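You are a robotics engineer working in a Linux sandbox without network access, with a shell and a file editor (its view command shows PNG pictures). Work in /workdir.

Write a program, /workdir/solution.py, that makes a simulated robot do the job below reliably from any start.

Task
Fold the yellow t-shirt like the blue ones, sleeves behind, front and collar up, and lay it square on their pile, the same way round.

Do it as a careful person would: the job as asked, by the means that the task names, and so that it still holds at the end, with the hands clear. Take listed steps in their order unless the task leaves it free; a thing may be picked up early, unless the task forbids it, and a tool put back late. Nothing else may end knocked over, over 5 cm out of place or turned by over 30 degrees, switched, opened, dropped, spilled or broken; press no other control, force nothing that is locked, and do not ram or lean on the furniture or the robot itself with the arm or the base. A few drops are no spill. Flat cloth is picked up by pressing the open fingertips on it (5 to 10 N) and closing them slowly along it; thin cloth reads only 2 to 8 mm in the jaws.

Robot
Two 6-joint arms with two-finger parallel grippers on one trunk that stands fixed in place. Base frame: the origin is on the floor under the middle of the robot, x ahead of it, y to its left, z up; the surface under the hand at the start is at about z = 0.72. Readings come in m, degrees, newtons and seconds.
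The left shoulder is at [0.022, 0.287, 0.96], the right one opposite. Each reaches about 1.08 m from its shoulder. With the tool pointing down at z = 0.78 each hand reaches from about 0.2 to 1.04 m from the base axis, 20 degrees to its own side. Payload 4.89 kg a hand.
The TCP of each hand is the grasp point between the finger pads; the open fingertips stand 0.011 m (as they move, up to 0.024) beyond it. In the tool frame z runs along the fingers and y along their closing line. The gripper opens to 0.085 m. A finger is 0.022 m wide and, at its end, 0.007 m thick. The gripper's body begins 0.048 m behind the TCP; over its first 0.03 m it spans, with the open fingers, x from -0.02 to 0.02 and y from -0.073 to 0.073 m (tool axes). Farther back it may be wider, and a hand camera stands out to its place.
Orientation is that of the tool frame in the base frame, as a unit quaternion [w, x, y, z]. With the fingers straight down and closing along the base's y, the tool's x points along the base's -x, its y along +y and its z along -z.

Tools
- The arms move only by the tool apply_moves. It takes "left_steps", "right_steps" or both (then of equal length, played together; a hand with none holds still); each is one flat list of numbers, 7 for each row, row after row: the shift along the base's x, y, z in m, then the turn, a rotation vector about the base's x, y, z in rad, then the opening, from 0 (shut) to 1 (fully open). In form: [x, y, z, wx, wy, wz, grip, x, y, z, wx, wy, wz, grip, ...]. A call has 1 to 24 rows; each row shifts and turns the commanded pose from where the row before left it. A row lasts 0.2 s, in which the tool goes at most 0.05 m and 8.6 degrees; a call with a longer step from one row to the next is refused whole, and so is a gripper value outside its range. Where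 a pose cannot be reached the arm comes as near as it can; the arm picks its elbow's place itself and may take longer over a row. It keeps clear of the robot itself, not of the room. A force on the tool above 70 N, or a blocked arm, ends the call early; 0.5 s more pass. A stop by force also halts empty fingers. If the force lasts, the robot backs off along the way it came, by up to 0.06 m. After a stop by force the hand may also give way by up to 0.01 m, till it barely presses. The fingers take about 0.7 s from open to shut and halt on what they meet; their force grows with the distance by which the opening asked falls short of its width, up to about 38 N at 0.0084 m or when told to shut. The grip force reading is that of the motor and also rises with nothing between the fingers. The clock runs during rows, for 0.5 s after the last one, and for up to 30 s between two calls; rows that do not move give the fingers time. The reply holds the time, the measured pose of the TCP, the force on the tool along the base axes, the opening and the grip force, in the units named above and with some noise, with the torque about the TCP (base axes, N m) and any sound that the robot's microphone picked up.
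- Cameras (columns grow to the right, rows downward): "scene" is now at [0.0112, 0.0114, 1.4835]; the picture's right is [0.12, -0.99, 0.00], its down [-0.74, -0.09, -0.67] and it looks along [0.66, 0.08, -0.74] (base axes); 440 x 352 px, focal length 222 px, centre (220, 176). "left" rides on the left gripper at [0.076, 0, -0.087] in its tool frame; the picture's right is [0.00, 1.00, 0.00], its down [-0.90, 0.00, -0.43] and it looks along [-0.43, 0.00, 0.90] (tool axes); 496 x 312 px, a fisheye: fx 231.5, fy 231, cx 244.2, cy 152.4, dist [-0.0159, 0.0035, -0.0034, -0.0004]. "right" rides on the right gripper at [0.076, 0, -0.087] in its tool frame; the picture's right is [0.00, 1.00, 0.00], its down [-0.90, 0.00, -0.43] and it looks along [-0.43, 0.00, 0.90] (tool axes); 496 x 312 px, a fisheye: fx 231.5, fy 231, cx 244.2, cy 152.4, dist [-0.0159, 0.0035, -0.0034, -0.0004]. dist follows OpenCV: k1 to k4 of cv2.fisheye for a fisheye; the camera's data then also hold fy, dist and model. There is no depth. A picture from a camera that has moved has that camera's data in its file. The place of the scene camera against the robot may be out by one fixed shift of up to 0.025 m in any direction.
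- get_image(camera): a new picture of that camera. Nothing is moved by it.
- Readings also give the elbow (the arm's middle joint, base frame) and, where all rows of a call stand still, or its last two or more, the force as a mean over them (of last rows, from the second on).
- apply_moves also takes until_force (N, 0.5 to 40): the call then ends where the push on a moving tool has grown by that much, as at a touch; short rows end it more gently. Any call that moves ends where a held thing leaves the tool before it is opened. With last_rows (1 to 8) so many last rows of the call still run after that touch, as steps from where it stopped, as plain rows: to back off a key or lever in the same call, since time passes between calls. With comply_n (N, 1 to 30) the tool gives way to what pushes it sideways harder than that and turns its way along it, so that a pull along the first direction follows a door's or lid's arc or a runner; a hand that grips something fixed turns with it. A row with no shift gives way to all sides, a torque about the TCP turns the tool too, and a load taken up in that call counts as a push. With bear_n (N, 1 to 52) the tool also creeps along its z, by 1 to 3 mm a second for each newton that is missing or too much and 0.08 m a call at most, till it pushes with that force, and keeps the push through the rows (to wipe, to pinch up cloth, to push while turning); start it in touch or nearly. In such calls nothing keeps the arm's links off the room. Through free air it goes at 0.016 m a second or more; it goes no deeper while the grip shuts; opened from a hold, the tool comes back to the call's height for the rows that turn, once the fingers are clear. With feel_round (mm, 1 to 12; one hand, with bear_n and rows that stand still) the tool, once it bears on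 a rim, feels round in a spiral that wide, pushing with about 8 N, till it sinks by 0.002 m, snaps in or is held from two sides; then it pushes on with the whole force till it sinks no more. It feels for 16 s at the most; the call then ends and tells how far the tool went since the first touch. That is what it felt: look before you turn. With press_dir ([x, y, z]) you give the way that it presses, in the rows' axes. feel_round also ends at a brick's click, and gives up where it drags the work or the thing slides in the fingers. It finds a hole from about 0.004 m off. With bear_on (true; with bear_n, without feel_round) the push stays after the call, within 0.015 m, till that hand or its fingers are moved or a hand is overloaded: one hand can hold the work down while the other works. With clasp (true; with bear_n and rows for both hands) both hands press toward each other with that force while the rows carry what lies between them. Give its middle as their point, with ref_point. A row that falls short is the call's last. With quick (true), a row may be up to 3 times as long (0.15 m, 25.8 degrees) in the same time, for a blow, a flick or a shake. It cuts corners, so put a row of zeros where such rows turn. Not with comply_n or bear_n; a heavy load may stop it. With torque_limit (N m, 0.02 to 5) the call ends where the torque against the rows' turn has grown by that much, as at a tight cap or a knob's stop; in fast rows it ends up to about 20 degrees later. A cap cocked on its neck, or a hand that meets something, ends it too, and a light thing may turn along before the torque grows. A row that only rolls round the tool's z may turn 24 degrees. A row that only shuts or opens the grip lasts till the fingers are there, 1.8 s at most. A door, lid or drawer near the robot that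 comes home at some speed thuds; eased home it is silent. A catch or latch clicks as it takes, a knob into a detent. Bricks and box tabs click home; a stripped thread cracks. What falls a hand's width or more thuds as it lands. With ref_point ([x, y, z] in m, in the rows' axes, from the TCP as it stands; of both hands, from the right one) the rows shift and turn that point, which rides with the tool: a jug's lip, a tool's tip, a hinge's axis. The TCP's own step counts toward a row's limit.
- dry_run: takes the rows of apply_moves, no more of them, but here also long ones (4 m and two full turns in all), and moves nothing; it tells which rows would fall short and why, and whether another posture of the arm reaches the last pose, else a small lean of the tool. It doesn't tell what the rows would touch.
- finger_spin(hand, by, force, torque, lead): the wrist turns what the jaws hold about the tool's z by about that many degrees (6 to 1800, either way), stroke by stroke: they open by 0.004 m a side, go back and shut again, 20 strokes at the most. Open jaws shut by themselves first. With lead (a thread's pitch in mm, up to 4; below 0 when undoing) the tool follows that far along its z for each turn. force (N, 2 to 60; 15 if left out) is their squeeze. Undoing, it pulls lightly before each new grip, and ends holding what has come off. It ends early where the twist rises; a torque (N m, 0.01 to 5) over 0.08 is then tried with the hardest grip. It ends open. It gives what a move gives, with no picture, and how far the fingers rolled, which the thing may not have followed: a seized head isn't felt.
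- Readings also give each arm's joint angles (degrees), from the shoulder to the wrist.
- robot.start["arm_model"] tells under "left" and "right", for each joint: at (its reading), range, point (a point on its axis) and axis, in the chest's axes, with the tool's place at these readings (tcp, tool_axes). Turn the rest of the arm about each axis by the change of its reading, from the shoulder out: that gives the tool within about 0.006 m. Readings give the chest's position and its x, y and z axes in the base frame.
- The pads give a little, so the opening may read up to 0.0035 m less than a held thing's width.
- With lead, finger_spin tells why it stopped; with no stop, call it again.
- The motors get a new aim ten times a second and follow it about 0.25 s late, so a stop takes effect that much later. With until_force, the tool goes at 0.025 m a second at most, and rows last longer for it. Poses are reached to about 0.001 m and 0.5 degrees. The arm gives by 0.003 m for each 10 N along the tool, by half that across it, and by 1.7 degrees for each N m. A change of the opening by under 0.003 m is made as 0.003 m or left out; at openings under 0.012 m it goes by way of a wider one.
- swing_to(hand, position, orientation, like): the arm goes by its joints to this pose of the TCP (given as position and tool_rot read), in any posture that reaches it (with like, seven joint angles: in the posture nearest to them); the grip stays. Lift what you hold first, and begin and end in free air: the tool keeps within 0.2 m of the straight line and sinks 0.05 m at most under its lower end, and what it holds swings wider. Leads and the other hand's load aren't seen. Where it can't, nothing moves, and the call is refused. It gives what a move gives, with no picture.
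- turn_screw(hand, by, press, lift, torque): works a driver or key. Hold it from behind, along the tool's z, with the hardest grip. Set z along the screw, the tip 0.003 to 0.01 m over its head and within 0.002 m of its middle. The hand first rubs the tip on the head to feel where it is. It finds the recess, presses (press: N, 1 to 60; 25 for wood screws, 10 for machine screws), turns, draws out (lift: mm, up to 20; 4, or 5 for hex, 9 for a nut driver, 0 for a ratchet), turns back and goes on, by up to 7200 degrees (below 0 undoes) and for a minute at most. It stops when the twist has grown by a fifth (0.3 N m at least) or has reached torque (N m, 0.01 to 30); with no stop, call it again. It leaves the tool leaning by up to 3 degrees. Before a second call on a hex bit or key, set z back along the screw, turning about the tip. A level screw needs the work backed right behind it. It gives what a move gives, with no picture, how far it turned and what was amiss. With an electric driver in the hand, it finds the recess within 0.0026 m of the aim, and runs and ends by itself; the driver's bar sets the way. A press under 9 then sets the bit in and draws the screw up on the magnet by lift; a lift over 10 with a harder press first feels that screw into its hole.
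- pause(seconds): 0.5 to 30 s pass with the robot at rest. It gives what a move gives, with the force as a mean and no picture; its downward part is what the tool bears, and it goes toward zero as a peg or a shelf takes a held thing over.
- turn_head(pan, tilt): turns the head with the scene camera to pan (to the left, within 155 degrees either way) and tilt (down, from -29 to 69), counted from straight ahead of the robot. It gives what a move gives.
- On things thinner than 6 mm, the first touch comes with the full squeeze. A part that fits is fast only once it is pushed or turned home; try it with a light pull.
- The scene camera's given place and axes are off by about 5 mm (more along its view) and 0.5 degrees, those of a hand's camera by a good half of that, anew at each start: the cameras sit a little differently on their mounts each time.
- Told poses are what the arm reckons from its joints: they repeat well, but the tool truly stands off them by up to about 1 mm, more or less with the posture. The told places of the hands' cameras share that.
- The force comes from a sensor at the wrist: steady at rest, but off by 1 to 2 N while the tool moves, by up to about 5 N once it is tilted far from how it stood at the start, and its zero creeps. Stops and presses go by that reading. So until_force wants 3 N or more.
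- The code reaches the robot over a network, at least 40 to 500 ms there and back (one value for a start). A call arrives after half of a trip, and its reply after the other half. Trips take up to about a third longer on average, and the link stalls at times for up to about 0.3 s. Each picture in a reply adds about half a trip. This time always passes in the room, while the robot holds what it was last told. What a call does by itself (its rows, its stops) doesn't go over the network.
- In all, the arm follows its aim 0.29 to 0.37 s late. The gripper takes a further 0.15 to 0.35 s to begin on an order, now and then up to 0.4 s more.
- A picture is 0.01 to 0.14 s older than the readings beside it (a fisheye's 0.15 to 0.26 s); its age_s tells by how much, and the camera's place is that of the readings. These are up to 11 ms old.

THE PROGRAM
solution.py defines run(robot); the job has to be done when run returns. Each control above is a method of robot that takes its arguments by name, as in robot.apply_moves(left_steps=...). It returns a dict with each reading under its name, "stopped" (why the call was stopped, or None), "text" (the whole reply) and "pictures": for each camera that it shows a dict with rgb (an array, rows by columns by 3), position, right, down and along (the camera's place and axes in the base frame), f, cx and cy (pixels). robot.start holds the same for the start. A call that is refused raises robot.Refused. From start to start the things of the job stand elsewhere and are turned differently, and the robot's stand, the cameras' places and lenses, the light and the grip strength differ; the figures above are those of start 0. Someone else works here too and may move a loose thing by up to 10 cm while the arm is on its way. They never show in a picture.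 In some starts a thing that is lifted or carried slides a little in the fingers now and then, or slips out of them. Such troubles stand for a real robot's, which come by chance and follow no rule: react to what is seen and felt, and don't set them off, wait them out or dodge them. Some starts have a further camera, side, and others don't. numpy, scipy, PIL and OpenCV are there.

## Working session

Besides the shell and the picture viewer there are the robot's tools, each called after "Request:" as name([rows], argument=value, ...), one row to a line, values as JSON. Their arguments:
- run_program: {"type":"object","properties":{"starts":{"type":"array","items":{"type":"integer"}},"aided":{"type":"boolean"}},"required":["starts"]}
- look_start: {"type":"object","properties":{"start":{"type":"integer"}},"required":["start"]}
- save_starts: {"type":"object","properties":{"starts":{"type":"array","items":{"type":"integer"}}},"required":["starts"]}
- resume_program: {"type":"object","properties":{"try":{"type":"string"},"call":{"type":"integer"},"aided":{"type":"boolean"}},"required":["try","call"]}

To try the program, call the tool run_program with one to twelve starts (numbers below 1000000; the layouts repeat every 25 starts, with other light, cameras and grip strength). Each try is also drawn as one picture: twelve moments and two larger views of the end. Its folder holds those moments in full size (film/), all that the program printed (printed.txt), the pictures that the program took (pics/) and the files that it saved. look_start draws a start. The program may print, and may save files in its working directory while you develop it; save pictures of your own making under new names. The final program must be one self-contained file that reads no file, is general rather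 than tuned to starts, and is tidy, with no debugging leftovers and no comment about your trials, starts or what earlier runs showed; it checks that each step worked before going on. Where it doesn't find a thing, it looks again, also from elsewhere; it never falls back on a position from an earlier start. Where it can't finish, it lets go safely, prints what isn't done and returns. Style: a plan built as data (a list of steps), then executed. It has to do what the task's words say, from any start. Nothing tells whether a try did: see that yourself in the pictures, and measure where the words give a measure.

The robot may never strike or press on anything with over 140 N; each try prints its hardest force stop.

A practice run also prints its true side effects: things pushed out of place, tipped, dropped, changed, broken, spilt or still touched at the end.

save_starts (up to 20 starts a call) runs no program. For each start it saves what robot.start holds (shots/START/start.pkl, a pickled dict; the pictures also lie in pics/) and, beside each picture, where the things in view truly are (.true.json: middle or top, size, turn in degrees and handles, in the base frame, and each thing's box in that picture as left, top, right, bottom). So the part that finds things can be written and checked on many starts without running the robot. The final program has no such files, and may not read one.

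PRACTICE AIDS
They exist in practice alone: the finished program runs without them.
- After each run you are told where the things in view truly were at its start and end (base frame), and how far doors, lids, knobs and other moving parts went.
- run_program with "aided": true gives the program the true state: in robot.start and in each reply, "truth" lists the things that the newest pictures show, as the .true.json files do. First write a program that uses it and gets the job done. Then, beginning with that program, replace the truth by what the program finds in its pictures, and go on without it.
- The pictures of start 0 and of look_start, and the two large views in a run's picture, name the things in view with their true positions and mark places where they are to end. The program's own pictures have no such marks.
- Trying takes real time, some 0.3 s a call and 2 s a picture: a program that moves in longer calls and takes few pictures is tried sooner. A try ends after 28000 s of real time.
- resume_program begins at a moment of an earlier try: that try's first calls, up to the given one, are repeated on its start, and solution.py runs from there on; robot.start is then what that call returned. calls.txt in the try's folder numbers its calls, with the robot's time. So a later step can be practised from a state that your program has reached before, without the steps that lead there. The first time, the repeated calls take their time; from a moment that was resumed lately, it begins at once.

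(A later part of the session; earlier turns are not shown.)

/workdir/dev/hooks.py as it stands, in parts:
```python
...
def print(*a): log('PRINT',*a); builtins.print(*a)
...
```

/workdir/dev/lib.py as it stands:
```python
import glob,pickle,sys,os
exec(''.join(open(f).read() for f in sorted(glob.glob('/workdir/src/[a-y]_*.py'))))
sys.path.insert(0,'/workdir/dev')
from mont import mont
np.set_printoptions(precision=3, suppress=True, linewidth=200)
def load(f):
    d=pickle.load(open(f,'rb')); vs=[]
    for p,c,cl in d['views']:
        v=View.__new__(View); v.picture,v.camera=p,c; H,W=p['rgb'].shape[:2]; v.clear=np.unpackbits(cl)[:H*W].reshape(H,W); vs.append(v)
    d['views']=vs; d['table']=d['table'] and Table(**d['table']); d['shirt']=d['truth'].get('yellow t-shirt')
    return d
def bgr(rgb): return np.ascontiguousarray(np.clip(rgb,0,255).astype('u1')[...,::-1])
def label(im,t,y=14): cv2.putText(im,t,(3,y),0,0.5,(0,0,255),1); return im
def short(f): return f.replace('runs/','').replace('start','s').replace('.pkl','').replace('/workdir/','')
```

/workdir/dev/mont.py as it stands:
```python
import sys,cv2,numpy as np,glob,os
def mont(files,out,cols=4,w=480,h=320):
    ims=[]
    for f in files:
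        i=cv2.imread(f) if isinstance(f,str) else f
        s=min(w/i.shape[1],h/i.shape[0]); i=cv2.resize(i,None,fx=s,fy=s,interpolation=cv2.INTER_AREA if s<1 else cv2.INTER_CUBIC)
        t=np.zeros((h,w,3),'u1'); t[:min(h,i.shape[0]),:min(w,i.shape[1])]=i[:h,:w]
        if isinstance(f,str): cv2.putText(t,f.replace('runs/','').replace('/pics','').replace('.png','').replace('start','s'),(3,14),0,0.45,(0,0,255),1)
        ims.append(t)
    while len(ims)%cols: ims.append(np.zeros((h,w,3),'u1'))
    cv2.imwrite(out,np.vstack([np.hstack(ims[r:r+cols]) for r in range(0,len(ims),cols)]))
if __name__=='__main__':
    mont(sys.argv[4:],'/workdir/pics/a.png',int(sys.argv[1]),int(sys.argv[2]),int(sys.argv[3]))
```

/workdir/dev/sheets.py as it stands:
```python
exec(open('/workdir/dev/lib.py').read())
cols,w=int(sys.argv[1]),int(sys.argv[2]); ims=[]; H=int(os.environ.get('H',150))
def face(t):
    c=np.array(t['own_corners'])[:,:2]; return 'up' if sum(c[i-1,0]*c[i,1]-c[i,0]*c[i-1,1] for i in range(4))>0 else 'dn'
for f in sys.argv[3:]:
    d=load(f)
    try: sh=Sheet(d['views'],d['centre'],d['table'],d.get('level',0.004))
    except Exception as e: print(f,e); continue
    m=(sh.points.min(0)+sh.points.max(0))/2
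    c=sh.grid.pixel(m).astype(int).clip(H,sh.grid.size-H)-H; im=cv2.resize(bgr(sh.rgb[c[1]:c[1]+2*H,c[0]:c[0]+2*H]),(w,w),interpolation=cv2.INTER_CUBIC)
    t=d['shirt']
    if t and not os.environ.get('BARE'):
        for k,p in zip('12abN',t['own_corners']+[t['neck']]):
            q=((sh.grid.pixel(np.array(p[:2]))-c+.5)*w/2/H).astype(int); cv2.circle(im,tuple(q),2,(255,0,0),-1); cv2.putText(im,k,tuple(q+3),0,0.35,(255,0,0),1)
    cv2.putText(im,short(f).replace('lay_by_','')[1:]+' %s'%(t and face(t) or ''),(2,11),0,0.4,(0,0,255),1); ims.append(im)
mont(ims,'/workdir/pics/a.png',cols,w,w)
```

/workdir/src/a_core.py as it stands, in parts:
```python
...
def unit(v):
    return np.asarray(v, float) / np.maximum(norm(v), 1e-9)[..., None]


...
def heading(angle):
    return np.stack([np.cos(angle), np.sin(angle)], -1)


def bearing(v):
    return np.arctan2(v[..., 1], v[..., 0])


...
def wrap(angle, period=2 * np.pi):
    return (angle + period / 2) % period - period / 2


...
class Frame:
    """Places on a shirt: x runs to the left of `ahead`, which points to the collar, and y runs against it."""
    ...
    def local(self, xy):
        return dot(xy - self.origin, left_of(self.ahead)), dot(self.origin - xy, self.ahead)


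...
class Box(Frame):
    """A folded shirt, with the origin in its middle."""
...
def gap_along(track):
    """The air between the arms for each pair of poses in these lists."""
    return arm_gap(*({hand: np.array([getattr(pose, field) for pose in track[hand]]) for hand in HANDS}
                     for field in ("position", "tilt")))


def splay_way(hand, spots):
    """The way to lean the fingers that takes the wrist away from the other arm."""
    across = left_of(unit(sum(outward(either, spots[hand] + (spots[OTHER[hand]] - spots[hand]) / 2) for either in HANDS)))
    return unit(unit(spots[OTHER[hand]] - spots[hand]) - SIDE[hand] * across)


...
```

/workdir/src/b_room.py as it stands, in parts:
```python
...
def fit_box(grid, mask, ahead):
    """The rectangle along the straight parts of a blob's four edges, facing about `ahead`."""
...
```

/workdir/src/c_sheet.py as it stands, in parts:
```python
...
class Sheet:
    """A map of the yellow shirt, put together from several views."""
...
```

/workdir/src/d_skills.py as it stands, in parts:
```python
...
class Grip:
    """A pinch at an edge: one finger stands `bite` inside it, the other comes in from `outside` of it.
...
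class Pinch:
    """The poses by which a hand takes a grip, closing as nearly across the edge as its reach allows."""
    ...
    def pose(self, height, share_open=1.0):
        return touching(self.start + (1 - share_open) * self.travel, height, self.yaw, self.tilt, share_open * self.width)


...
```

View /workdir/pics/a.png

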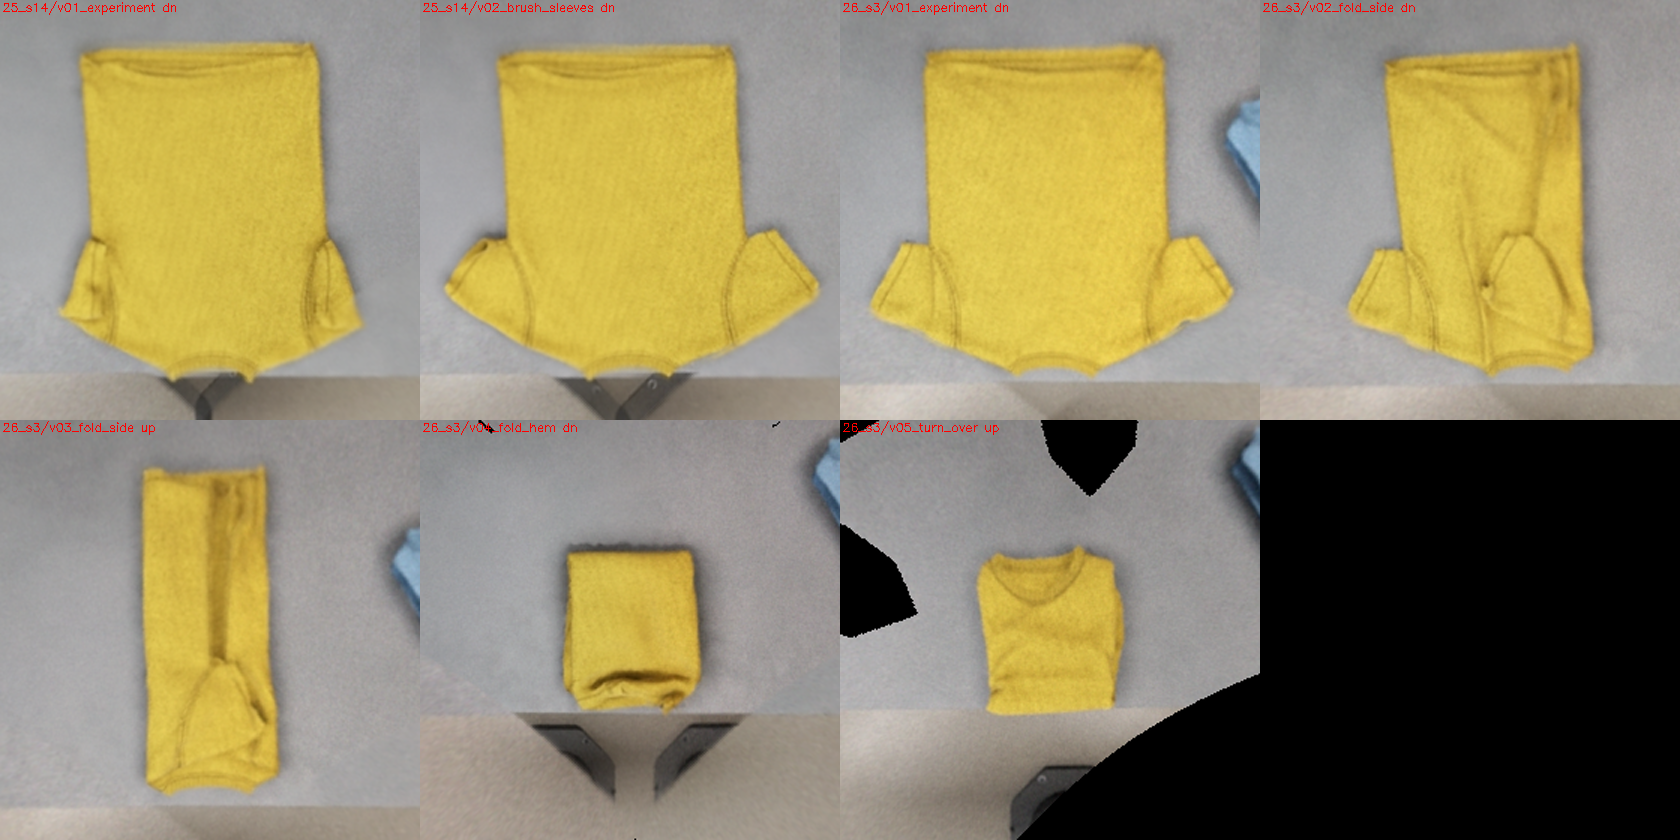

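```bash
cd /workdir && ls runs/026_start3/film | head -20; grep -E "hoist|lay_down|turn_over/pinch/squeeze l" runs/026_start3/log.txt | cut -c1-260; python3 - <<'EOF'
import cv2,glob
fs=sorted(glob.glob('/workdir/runs/026_start3/film/*.png')); print([cv2.imread(f).shape for f in fs[-3:]])
EOF
```

```text
00_0s.png
01_12s.png
02_29s.png
03_42s.png
04_56s.png
05_71s.png
06_92s.png
07_106s.png
08_121s.png
09_136s.png
10_157s.png
11_174s.png
  29 156.6 experiment/turn_over/pinch/squeeze l[0.79  0.084 0.747] F[-0.8  0.2  2.9] o48.0 stopped in row 2 (left hand): the force on the tool changed by as much as was asked; the c
  31 162.2 experiment/turn_over/pinch/squeeze l[0.768 0.084 0.75 ] F[ 1.9 -0.3  9.4] o9.9 r[ 0.771 -0.06   0.751] F[ 1.7  1.3 11.1] o8.0 
> [31 162s] hoist Lay(end=[0.612 0.013] way=[-1.  0.] run=0.224 hang=0.200 offsets={left:-0.068 right:0.068} splay=0.24 cost=0.046) 
  32 165.2 experiment/turn_over/hoist l[0.835 0.087 0.979] F[-0.6 -1.3 -1. ] o9.7 r[ 0.834 -0.061  0.978] F[ 0.   2.6 -0.8] o7.6 
  33 168.7 experiment/turn_over/lay_down l[0.604 0.086 0.768] F[ 0.6 -0.4 -0.1] o9.7 r[ 0.605 -0.061  0.769] F[-0.8  1.1  0. ] o7.1 
[(400, 640, 3), (400, 640, 3), (400, 640, 3)]
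```

View /workdir/runs/026_start3/film.png

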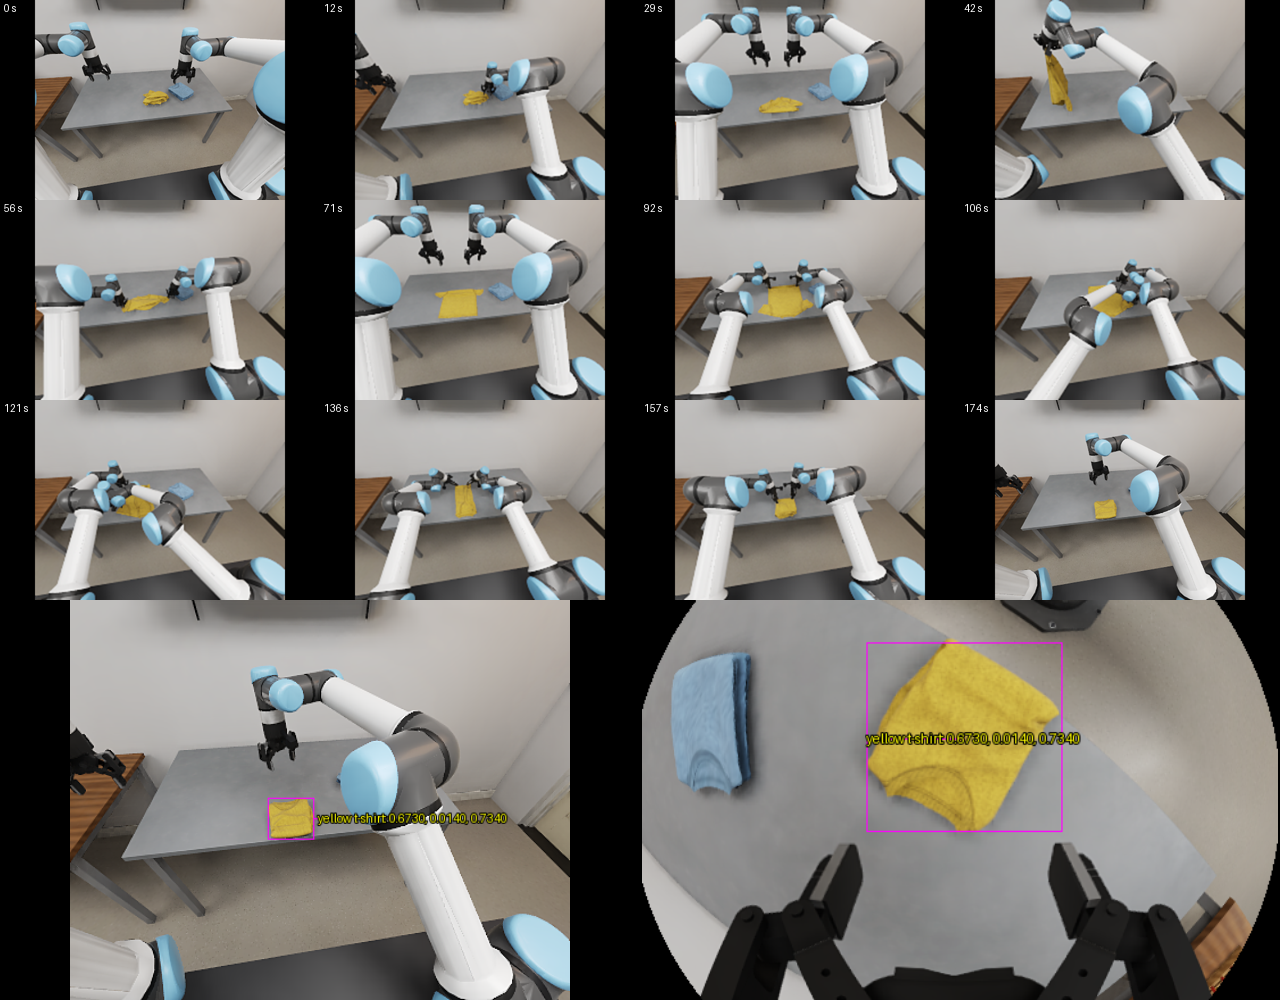

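```bash
cd /workdir && for s in 0 5 6 14; do echo == $s; grep -E "^PILE|PACKET|plan_approach|draw_onto_pile |draw_onto_pile/pinch/squeeze r.*o[0-9]\.|draw_onto_pile/pinch/squeeze l.*o[0-9]\.|SAVE .* (line_up|check_stack)" runs/024_start$s/log.txt | tail -9 | cut -c1-230; done; rm -f pics/a.png; R=runs/024_start; BARE=1 H=90 python3 dev/sheets.py 4 400 ${R}{0,5,6,14}/v*line_up.pkl ${R}{0,5,6,14}/v*check_stack.pkl
```

```text
== 0
< plan_approach [B([ 0.943 -0.637],-16.6,0.181x0.213,h0.000) 0.116]
< plan_approach [B([ 1.03  -0.216],-21.6,0.181x0.213,h0.000) 0.311]
SAVE 11 line_up call 92 {'top_z': 0.758, 'own_corners': [[1.132, -0.187, 0.729], [1.068, -0.282, 0.723], [1.047, -0.169, 0.733], [1.005, -0.263, 0.735]], 'lies_open': 0.27, 'neck': [1.119, -0.241, 0.722]}
  PACKET B([ 1.024 -0.207],-17.9,0.184x0.208,h0.000)
> [92 188s] draw_onto_pile 
  95 194.4 draw_onto_pile/pinch/squeeze r[ 0.946 -0.242  0.75 ] F[-3.6 -0.9 12.4] o8.1 
  96 198.3 _run_code/draw_onto_pile r[ 0.692 -0.385  0.792] F[3.9 0.7 7.3] o7.6 
SAVE 12 check_stack call 98 {'top_z': 0.795, 'own_corners': [[0.908, -0.308, 0.761], [0.858, -0.4, 0.772], [0.801, -0.307, 0.777], [0.77, -0.402, 0.771]], 'lies_open': 0.28, 'neck': [0.877, -0.385, 0.774]}
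  PACKET B([ 0.782 -0.352],-15.7,0.192x0.213,h0.000)
== 5
< plan_approach [B([ 1.049 -0.652],25.2,0.197x0.221,h0.000) 0.375]
< plan_approach [B([ 0.916 -0.202],25.2,0.197x0.221,h0.000) 0.100]
SAVE 11 line_up call 92 {'top_z': 0.763, 'own_corners': [[0.97, -0.101, 0.724], [0.998, -0.26, 0.729], [0.964, -0.223, 0.727], [0.926, -0.221, 0.731]], 'lies_open': 0.29, 'neck': [1.007, -0.149, 0.722]}
  PACKET B([ 0.914 -0.206],25.1,0.197x0.222,h0.000)
> [92 186s] draw_onto_pile 
  95 192.3 draw_onto_pile/pinch/squeeze r[ 0.877 -0.295  0.751] F[-1.1 -3.9 12.5] o7.4 
  96 196.5 _run_code/draw_onto_pile r[ 0.742 -0.607  0.791] F[ 1.1  4.6 10.3] o7.4 
SAVE 12 check_stack call 98 {'top_z': 0.794, 'own_corners': [[0.826, -0.373, 0.745], [0.869, -0.536, 0.765], [0.827, -0.509, 0.77], [0.798, -0.51, 0.776]], 'lies_open': 0.29, 'neck': [0.87, -0.46, 0.763]}
  PACKET B([ 0.78  -0.508],27.8,0.204x0.215,h0.000)
== 6
< plan_approach [B([ 0.905 -0.775],-17.8,0.191x0.206,h0.000) 0.100]
< plan_approach [B([ 1.015 -0.321],-17.8,0.191x0.206,h0.000) 0.157]
SAVE 11 line_up call 92 {'top_z': 0.758, 'own_corners': [[1.117, -0.271, 0.727], [1.1, -0.376, 0.731], [1.021, -0.286, 0.733], [1.027, -0.298, 0.725]], 'lies_open': 0.28, 'neck': [1.104, -0.312, 0.728]}
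  PACKET B([ 1.002 -0.304],-6.4,0.195x0.203,h0.000)
> [92 195s] draw_onto_pile 
  95 201.1 draw_onto_pile/pinch/squeeze r[ 0.937 -0.355  0.751] F[-2.3 -2.7 12.8] o7.5 
  96 205.4 _run_code/draw_onto_pile r[ 0.669 -0.522  0.792] F[4.2 1.3 7.9] o7.5 
SAVE 12 check_stack call 98 {'top_z': 0.799, 'own_corners': [[0.885, -0.453, 0.773], [0.855, -0.536, 0.776], [0.772, -0.471, 0.775], [0.793, -0.469, 0.766]], 'lies_open': 0.3, 'neck': [0.841, -0.517, 0.776]}
  PACKET B([ 0.757 -0.487],-16.8,0.203x0.212,h0.000)
== 14
< plan_approach [B([ 1.004 -0.598],22.1,0.190x0.209,h0.000) 0.175]
< plan_approach [B([ 0.874 -0.152],22.1,0.190x0.209,h0.000) 0.100]
SAVE 12 line_up call 100 {'top_z': 0.769, 'own_corners': [[0.923, -0.032, 0.726], [0.98, -0.175, 0.721], [0.887, -0.141, 0.736], [0.874, -0.161, 0.735]], 'lies_open': 0.28, 'neck': [0.961, -0.112, 0.722]}
  PACKET B([ 0.869 -0.153],22.8,0.193x0.206,h0.000)
> [100 213s] draw_onto_pile 
  103 219.7 draw_onto_pile/pinch/squeeze r[ 0.833 -0.236  0.751] F[-1.7 -3.5 14. ] o7.5 
  104 223.9 _run_code/draw_onto_pile r[ 0.691 -0.533  0.794] F[0.7 2.4 3.4] o7.1 
SAVE 13 check_stack call 106 {'top_z': 0.8, 'own_corners': [[0.76, -0.284, 0.737], [0.842, -0.42, 0.769], [0.741, -0.414, 0.778], [0.734, -0.435, 0.778]], 'lies_open': 0.28, 'neck': [0.815, -0.384, 0.764]}
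  PACKET B([ 0.727 -0.43 ],28.3,0.189x0.207,h0.000)
```

View /workdir/pics/a.png

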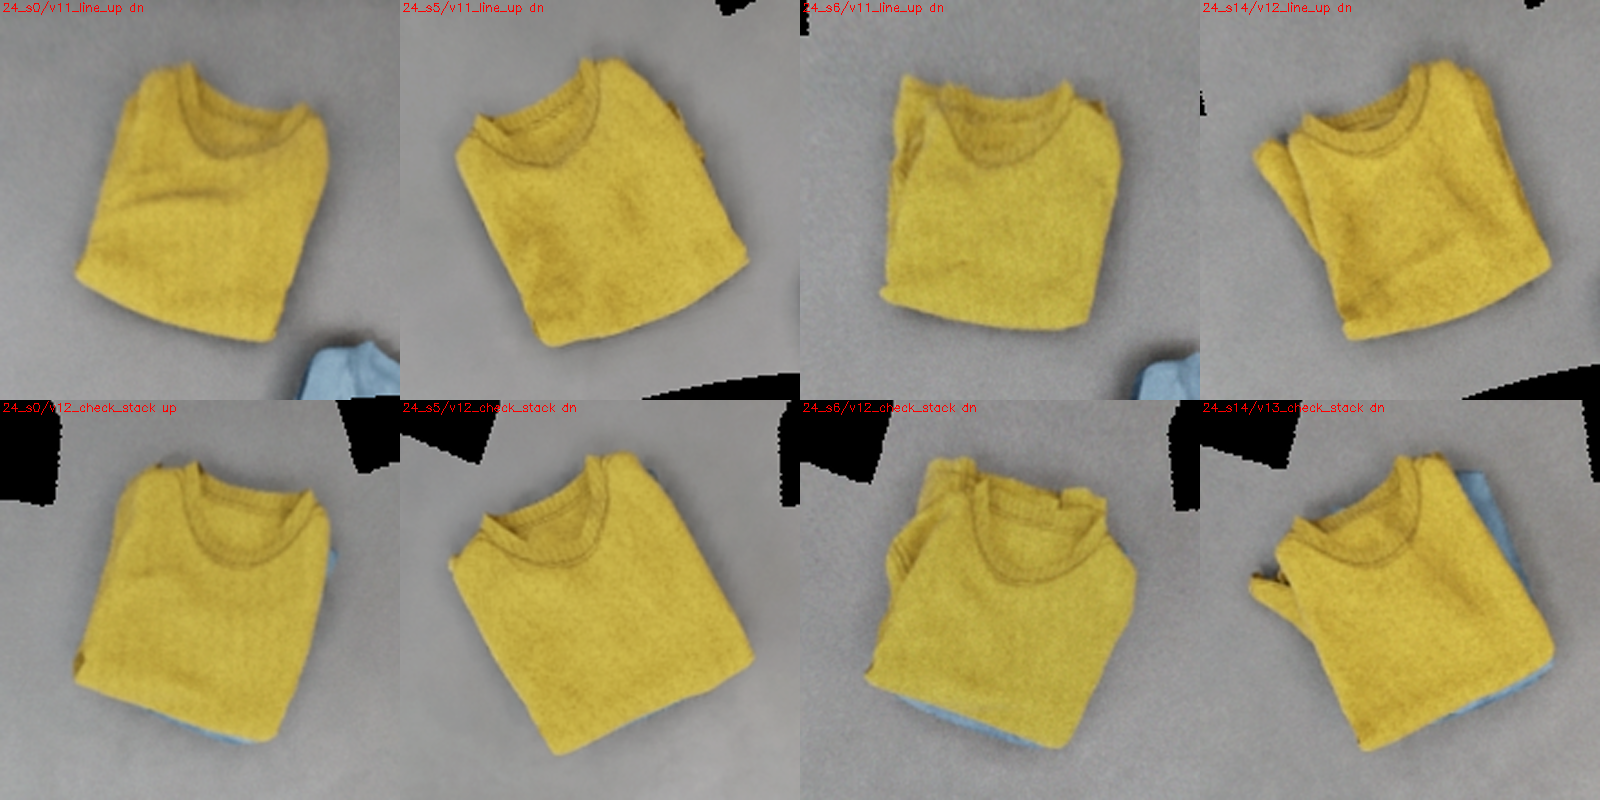

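```bash
cd /workdir && cat > dev/t_final.py <<'EOF'
exec(open('/workdir/dev/lib.py').read())
for f in sys.argv[1:]:
    d=load(f); t=d['truth']; top=max((v for k,v in t.items() if k.startswith('pile')),key=lambda v:v['centre'][2]); P=Frame(np.array(top['centre'][:2]),heading(np.radians(top['yaw']+90)))
    m=Box(**d['pile']); sh=Sheet(d['views'],d['centre'],d['table'],d['level']); b=fit_box(sh.grid,sh.mask,m.ahead); y=d['shirt']
    L=lambda p:np.round(np.array(P.local(np.array(p[:2])))*1000).astype(int); x,yy=P.local(sh.outline)
    print(short(f)[:9],'pile',L(m.origin),'%.1f'%np.degrees(wrap(bearing(m.ahead)-bearing(P.ahead))),'%.3f %.3f h%.3f'%(m.width,m.length,m.height),'| box',L(b.origin),'%.1f'%np.degrees(wrap(bearing(b.ahead)-bearing(P.ahead))),'%.3f %.3f'%(b.width,b.length),'ext x',np.round([x.min()*1e3,x.max()*1e3]),'y',np.round([yy.min()*1e3,yy.max()*1e3]),'| true mid',L(y['centre']),'neck',L(y['neck']),'hem',*[(*L(c),round(c[2]*1e3-762)) for c in y['own_corners'][:2]],'top',round(y['top_z']*1e3-762))
EOF
python3 dev/t_final.py runs/024_start*/v*check_stack.pkl | sed 's/np.int64//g'; python3 - <<'EOF'
exec(open('/workdir/dev/lib.py').read())
d=load('runs/024_start0/v12_check_stack.pkl'); print(d['truth'])
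g={'left':Grip(np.array([.618,-.244]),unit([-.04,.999]),.026),'right':Grip(np.array([.879,-.144]),unit([-.04,.999]),.02)}
sp={h:x.edge for h,x in g.items()}
for a in (0,.12,.24,.36,.48):
  o=[]
  for b in (0,.12,.24,.36):
    p={h:Pinch(h,g[h],s*splay_way(h,sp)) for h,s in (('left',a),('right',b))}
    o.append(gap_along({h:[x.pose(.03),x.pose(0,0)] for h,x in p.items()}).min())
  print(a,p['left'].tilt,p['right'].tilt,np.round(o,3))
print(splay_way('left',sp),splay_way('right',sp))
EOF
```

```text
024_s0/v1 pile [1 4] -0.6 0.178 0.212 h0.036 | box [ 7 -3] 5.3 0.192 0.213 ext x [-93. 109.] y [-125.  105.] | true mid [12 11] neck [  10 -103] hem ((93), (-105), -1) ((-11), (-91), 10) top 33
024_s14/v pile [0 6] 0.1 0.180 0.213 h0.039 | box [20  0] 6.3 0.189 0.207 ext x [-86. 144.] y [-121.  109.] | true mid [24 10] neck [ 30 -99] hem ((144), (-85), -25) ((-13), (-110), 7) top 38
024_s5/v1 pile [0 4] -0.8 0.182 0.215 h0.033 | box [11 -2] 1.8 0.204 0.215 ext x [-94. 115.] y [-122.  109.] | true mid [16 11] neck [  14 -104] hem ((111), (-102), -17) ((-54), (-69), 3) top 32
024_s6/v1 pile [ 0 10] 0.2 0.178 0.213 h0.036 | box [ 5 -4] 1.2 0.203 0.212 ext x [-103.  117.] y [-120.  105.] | true mid [16  8] neck [  2 -93] hem ((76), (-115), 11) ((-12), (-112), 14) top 37
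{'yellow t-shirt': {'name': 'yellow t-shirt', 'centre': [0.771, -0.342, 0.772], 'corners': [[0.844, -0.452, 0.786], [0.902, -0.272, 0.735], [0.709, -0.237, 0.785], [0.659, -0.403, 0.779]], 'top_z': 0.795, 'own_corners': [[0.908, -0.308, 0.761], [0.858, -0.4, 0.772], [0.801, -0.307, 0.777], [0.77, -0.402, 0.771]], 'lies_open': 0.28, 'neck': [0.877, -0.385, 0.774]}, 'pile0.75': {'name': 'folded blue t-shirt', 'centre': [0.777, -0.357, 0.751], 'size': [0.189, 0.229, 0.021], 'yaw': -111.0, 'tilt': 0, 'foot_top_z': [0.741, 0.762]}, 'pile0.73': {'name': 'folded blue t-shirt', 'centre': [0.775, -0.349, 0.73], 'size': [0.189, 0.229, 0.021], 'yaw': -114.0, 'tilt': 0, 'foot_top_z': [0.718, 0.742]}}
0 [-0.003  0.07 ] [-0.195  0.348] [-0.02  -0.014  0.001  0.003]
0.12 [0.237 0.08 ] [-0.195  0.348] [ 0.002  0.004 -0.01  -0.013]
0.24 [0.336 0.024] [-0.195  0.348] [ 0.023  0.014 -0.016 -0.024]
0.36 [0.485 0.004] [-0.195  0.348] [ 0.021  0.005 -0.025 -0.03 ]
0.48 [ 0.634 -0.016] [-0.195  0.348] [ 0.029  0.014 -0.012 -0.015]
[ 0.761 -0.648] [-0.761  0.648]
```

```bash
cd /workdir && rm -f pics/a.png; R=runs/024_start; BARE=1 H=170 python3 dev/sheets.py 7 260 ${R}9/v0[3-58]*.pkl ${R}9/v1[0-2]*.pkl ${R}13/v0[3-58]*.pkl ${R}2/v0[3-6]*.pkl ${R}10/v0[34]*.pkl ${R}4/v0[345]*.pkl ${R}14/v04*.pkl; grep -E "hoist Lay" ${R}9/log.txt | cut -c1-150
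```

```text
> [10 22s] hoist Lay(end=[ 0.512 -0.338] way=[0.5   0.866] run=0.470 hang=0.420 offsets={right:0.000} splay=0.000 cost=0.022) 
> [18 47s] hoist Lay(end=[ 0.713 -0.638] way=[ 0.105 -0.995] run=0.526 hang=0.470 offsets={right:0.000} splay=0.000 cost=0.235) 
> [26 72s] hoist Lay(end=[ 0.838 -0.388] way=[ 0.995 -0.105] run=0.347 hang=0.310 offsets={left:0.200 right:-0.200} splay=0. cost=1.059) 
> [36 100s] hoist Lay(end=[ 0.863 -0.263] way=[0.951 0.309] run=0.402 hang=0.359 offsets={left:0.127 right:-0.127} splay=0. cost=1.654) 
> [45 125s] hoist Lay(end=[ 0.863 -0.263] way=[0.951 0.309] run=0.402 hang=0.359 offsets={left:0.127 right:-0.127} splay=0. cost=1.641) 
> [53 147s] hoist Lay(end=[ 0.787 -0.588] way=[ 0.208 -0.978] run=0.526 hang=0.470 offsets={right:0.000} splay=0.000 cost=0.162) 
> [61 171s] hoist Lay(end=[ 0.863 -0.363] way=[ 0.995 -0.105] run=0.347 hang=0.310 offsets={left:0.220 right:-0.220} splay=0. cost=1.014) 
> [71 198s] hoist Lay(end=[ 0.863 -0.263] way=[0.951 0.309] run=0.402 hang=0.359 offsets={left:0.127 right:-0.127} splay=0. cost=1.659) 
> [79 223s] hoist Lay(end=[ 0.787 -0.588] way=[ 0.208 -0.978] run=0.526 hang=0.470 offsets={right:0.000} splay=0.000 cost=0.158) 
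> [86 244s] hoist Lay(end=[ 0.863 -0.363] way=[ 0.995 -0.105] run=0.347 hang=0.310 offsets={left:0.220 right:-0.220} splay=0. cost=1.015) 
> [96 270s] hoist Lay(end=[ 0.863 -0.263] way=[0.951 0.309] run=0.402 hang=0.359 offsets={left:0.127 right:-0.127} splay=0. cost=1.659) 
> [105 296s] hoist Lay(end=[ 0.863 -0.263] way=[0.951 0.309] run=0.402 hang=0.359 offsets={left:0.127 right:-0.127} splay=0. cost=1.642) 
> [114 320s] hoist Lay(end=[ 0.887 -0.238] way=[0.951 0.309] run=0.448 hang=0.400 offsets={left:0.135 right:-0.135} splay=0. cost=4.300) 
```

View /workdir/pics/a.png

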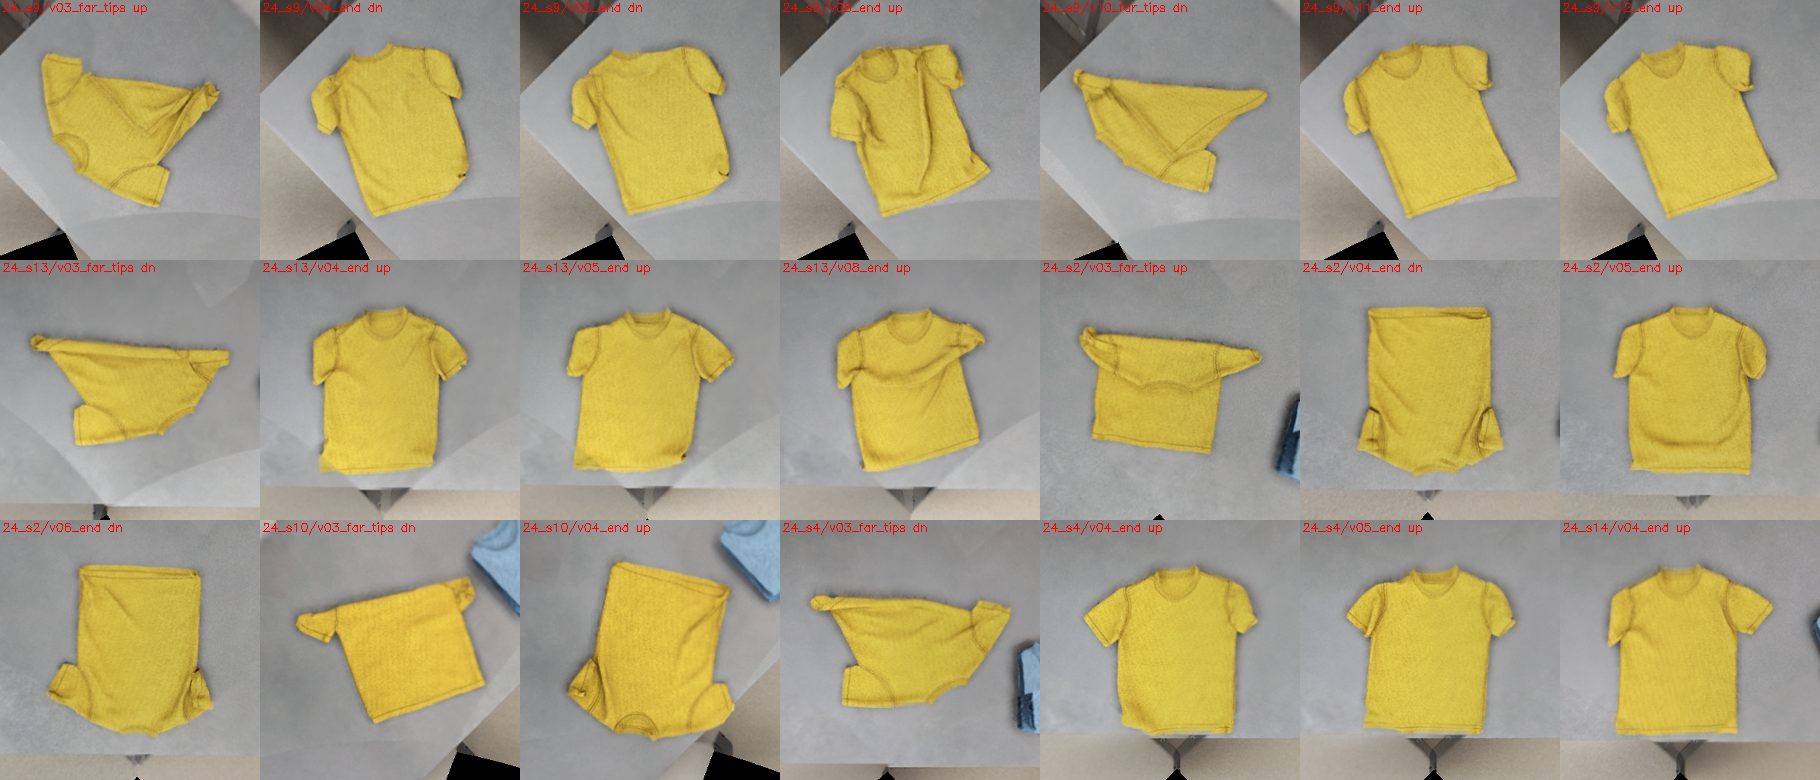

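```bash
cd /workdir && cat dev/t_flat.py; R=runs/024_start; python3 dev/t_flat.py ${R}9/v0[458]*.pkl ${R}9/v11*.pkl ${R}13/v0[458]*.pkl ${R}2/v0[456]*.pkl ${R}10/v04*.pkl ${R}4/v04*.pkl ${R}6/v04*.pkl ${R}1/v04*.pkl ${R}1/v15*.pkl ${R}8/v13*.pkl| cut -c1-250
```

```text
exec(open('/workdir/dev/lib.py').read())
for f in sys.argv[1:]:
    d=load(f); sheet=Sheet(d['views'],d['centre'],d['table'],d['level'])
    if sheet.area<0.11: continue
    tr=Tracer(sheet); yoke=tr.find(YOKE,NECK); tail=tr.find(TAIL,HEM,yoke.ahead)
    top, hem = yoke.place(*NECK), tail.place(*HEM); ahead = unit(top - hem); shirt = Frame(top + NECK[1] * ahead, ahead)
    panel = shirt.place(*np.meshgrid(np.linspace(-0.1, 0.1, 40), np.linspace(0.04, 0.39, 70)))
    print('%-22s'%short(f).replace('lay_by_','')[4:],'y%.2f'%yoke.score,' '.join('%.0f'%(10*v) for v in yoke.strokes.values()),'| t%.2f'%tail.score,' '.join('%.0f'%(10*v) for v in tail.strokes.values()),'| L%.3f'%norm(shirt.origin-hem),'ang %d %d'%tuple(np.degrees(wrap(bearing(m.ahead)-bearing(ahead))) for m in (yoke,tail)),'cr %.3f'%sheet.creases(panel),
      'fl',*[' '.join('%3.0f'%(1000*side_reach(sheet,shirt,s,y)) for y in (0.13,0.24,0.32,0.4))+' /' for s in (1,-1)])
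s9/v04_end             y0.66 7 4 1 7 8 5 7 | t0.48 6 6 7 0 | L0.423 ang -2 -4 cr 0.005 fl 194 146 153 147 / 189 148 141 111 /
s9/v05_end             y0.56 4 5 2 8 1 4 8 | t0.55 7 6 9 0 | L0.424 ang -5 -5 cr 0.007 fl 197 146 150 151 / 193 152 148 127 /
s9/v08_end             y0.51 9 9 -0 5 3 -0 4 | t0.40 0 7 0 9 | L0.194 ang 18 1 cr 0.037 fl 262 229 187   0 / 154 155   0   0 /
s9/v11_end             y0.96 7 8 8 9 8 7 8 | t0.59 8 6 8 0 | L0.429 ang -4 -3 cr 0.006 fl 199 150 152 156 / 199 142 140 143 /
s13/v04_end            y0.79 8 6 7 6 8 7 4 | t0.51 6 6 2 5 | L0.426 ang 6 6 cr 0.004 fl 182 152 150 159 / 214 140 140 127 /
s13/v05_end            y0.86 8 6 8 7 9 7 5 | t0.40 5 3 7 0 | L0.419 ang 4 1 cr 0.003 fl 193 159 160 164 / 217 139 135  84 /
s13/v08_end            y0.82 7 6 8 7 9 7 4 | t0.69 8 5 8 8 | L0.385 ang -2 8 cr 0.028 fl 198 169 165 134 / 125 133 145   0 /
s2/v04_end             y0.73 9 6 1 8 9 5 7 | t0.78 9 7 9 7 | L0.430 ang -2 -1 cr 0.007 fl 164 153 156 159 / 184 164 161 155 /
s2/v05_end             y0.94 8 5 9 8 9 9 7 | t0.76 8 8 6 8 | L0.434 ang 0 0 cr 0.011 fl 188 160 158 150 / 194 154 156 156 /
s2/v06_end             y0.77 8 7 1 9 8 5 9 | t0.83 9 8 8 9 | L0.438 ang 0 -2 cr 0.010 fl 173 150 151 154 / 233 162 159 156 /
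s10/v04_end            y0.79 8 6 4 8 9 9 2 | t0.76 9 4 9 9 | L0.435 ang 1 0 cr 0.016 fl 229 155 152 154 / 184 153 154 154 /
s4/v04_end             y0.87 8 7 7 7 8 9 6 | t0.49 5 4 3 8 | L0.422 ang 5 0 cr 0.005 fl 239 148 147 136 / 209 152 153 150 /
s6/v04_end             y0.68 8 6 1 9 7 6 5 | t0.55 7 5 8 2 | L0.442 ang -2 -5 cr 0.011 fl 206 144 148 150 / 180 150 149 152 /
s1/v04_end             y0.79 9 7 1 9 9 8 6 | t0.85 8 9 8 9 | L0.431 ang 0 0 cr 0.006 fl 220 160 160 161 / 225 159 160 161 /
s1/v15_end             y0.78 8 8 0 7 8 10 7 | t0.64 8 4 8 7 | L0.418 ang -1 -4 cr 0.000 fl 220 142 146 138 / 186 156 160 159 /
s8/v13_end             y0.72 8 4 0 8 7 8 8 | t0.67 8 7 3 8 | L0.424 ang 5 2 cr 0.001 fl 177 146 146 155 / 209 152 153 152 /
```

```bash
cd /workdir && python3 - <<'EOF'
import glob,pickle,numpy as np,json,os,re
for d in sorted(glob.glob('runs/0*')):
    fs=sorted(glob.glob(d+'/v*.pkl'))
    n=int(d.split('start')[1])
    if len(fs)<2: continue
    try:
        P=[]; 
        for f in fs:
            t=pickle.load(open(f,'rb')).get('truth') or {}
            p=[v for k,v in t.items() if k.startswith('pile')] if isinstance(t,dict) else []
            if p: P.append(max(p,key=lambda v:v['centre'][2])['centre'])
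        if P:
            m=np.abs(np.array(P)-P[0]).max()
            if m>0.003: print(d,m)
    except Exception as e: pass
print(len(glob.glob('runs/0*')),'runs')
EOF
grep -l "slipped" runs/0*/log.txt | tr '\n' ' '; grep -h -o "held thing[^;]*\|left the tool[^;]*\|thud[^;]*" runs/0*/log.txt | sort | uniq -c | head; grep -c "caught no cloth" runs/02[34]*/log.txt | grep -v ":0"
```

```text
runs/023_start10 0.03500000000000003
runs/023_start7 0.10399999999999998
runs/024_start10 0.007000000000000006
71 runs
runs/024_start13/log.txt runs/023_start7/log.txt:2
```

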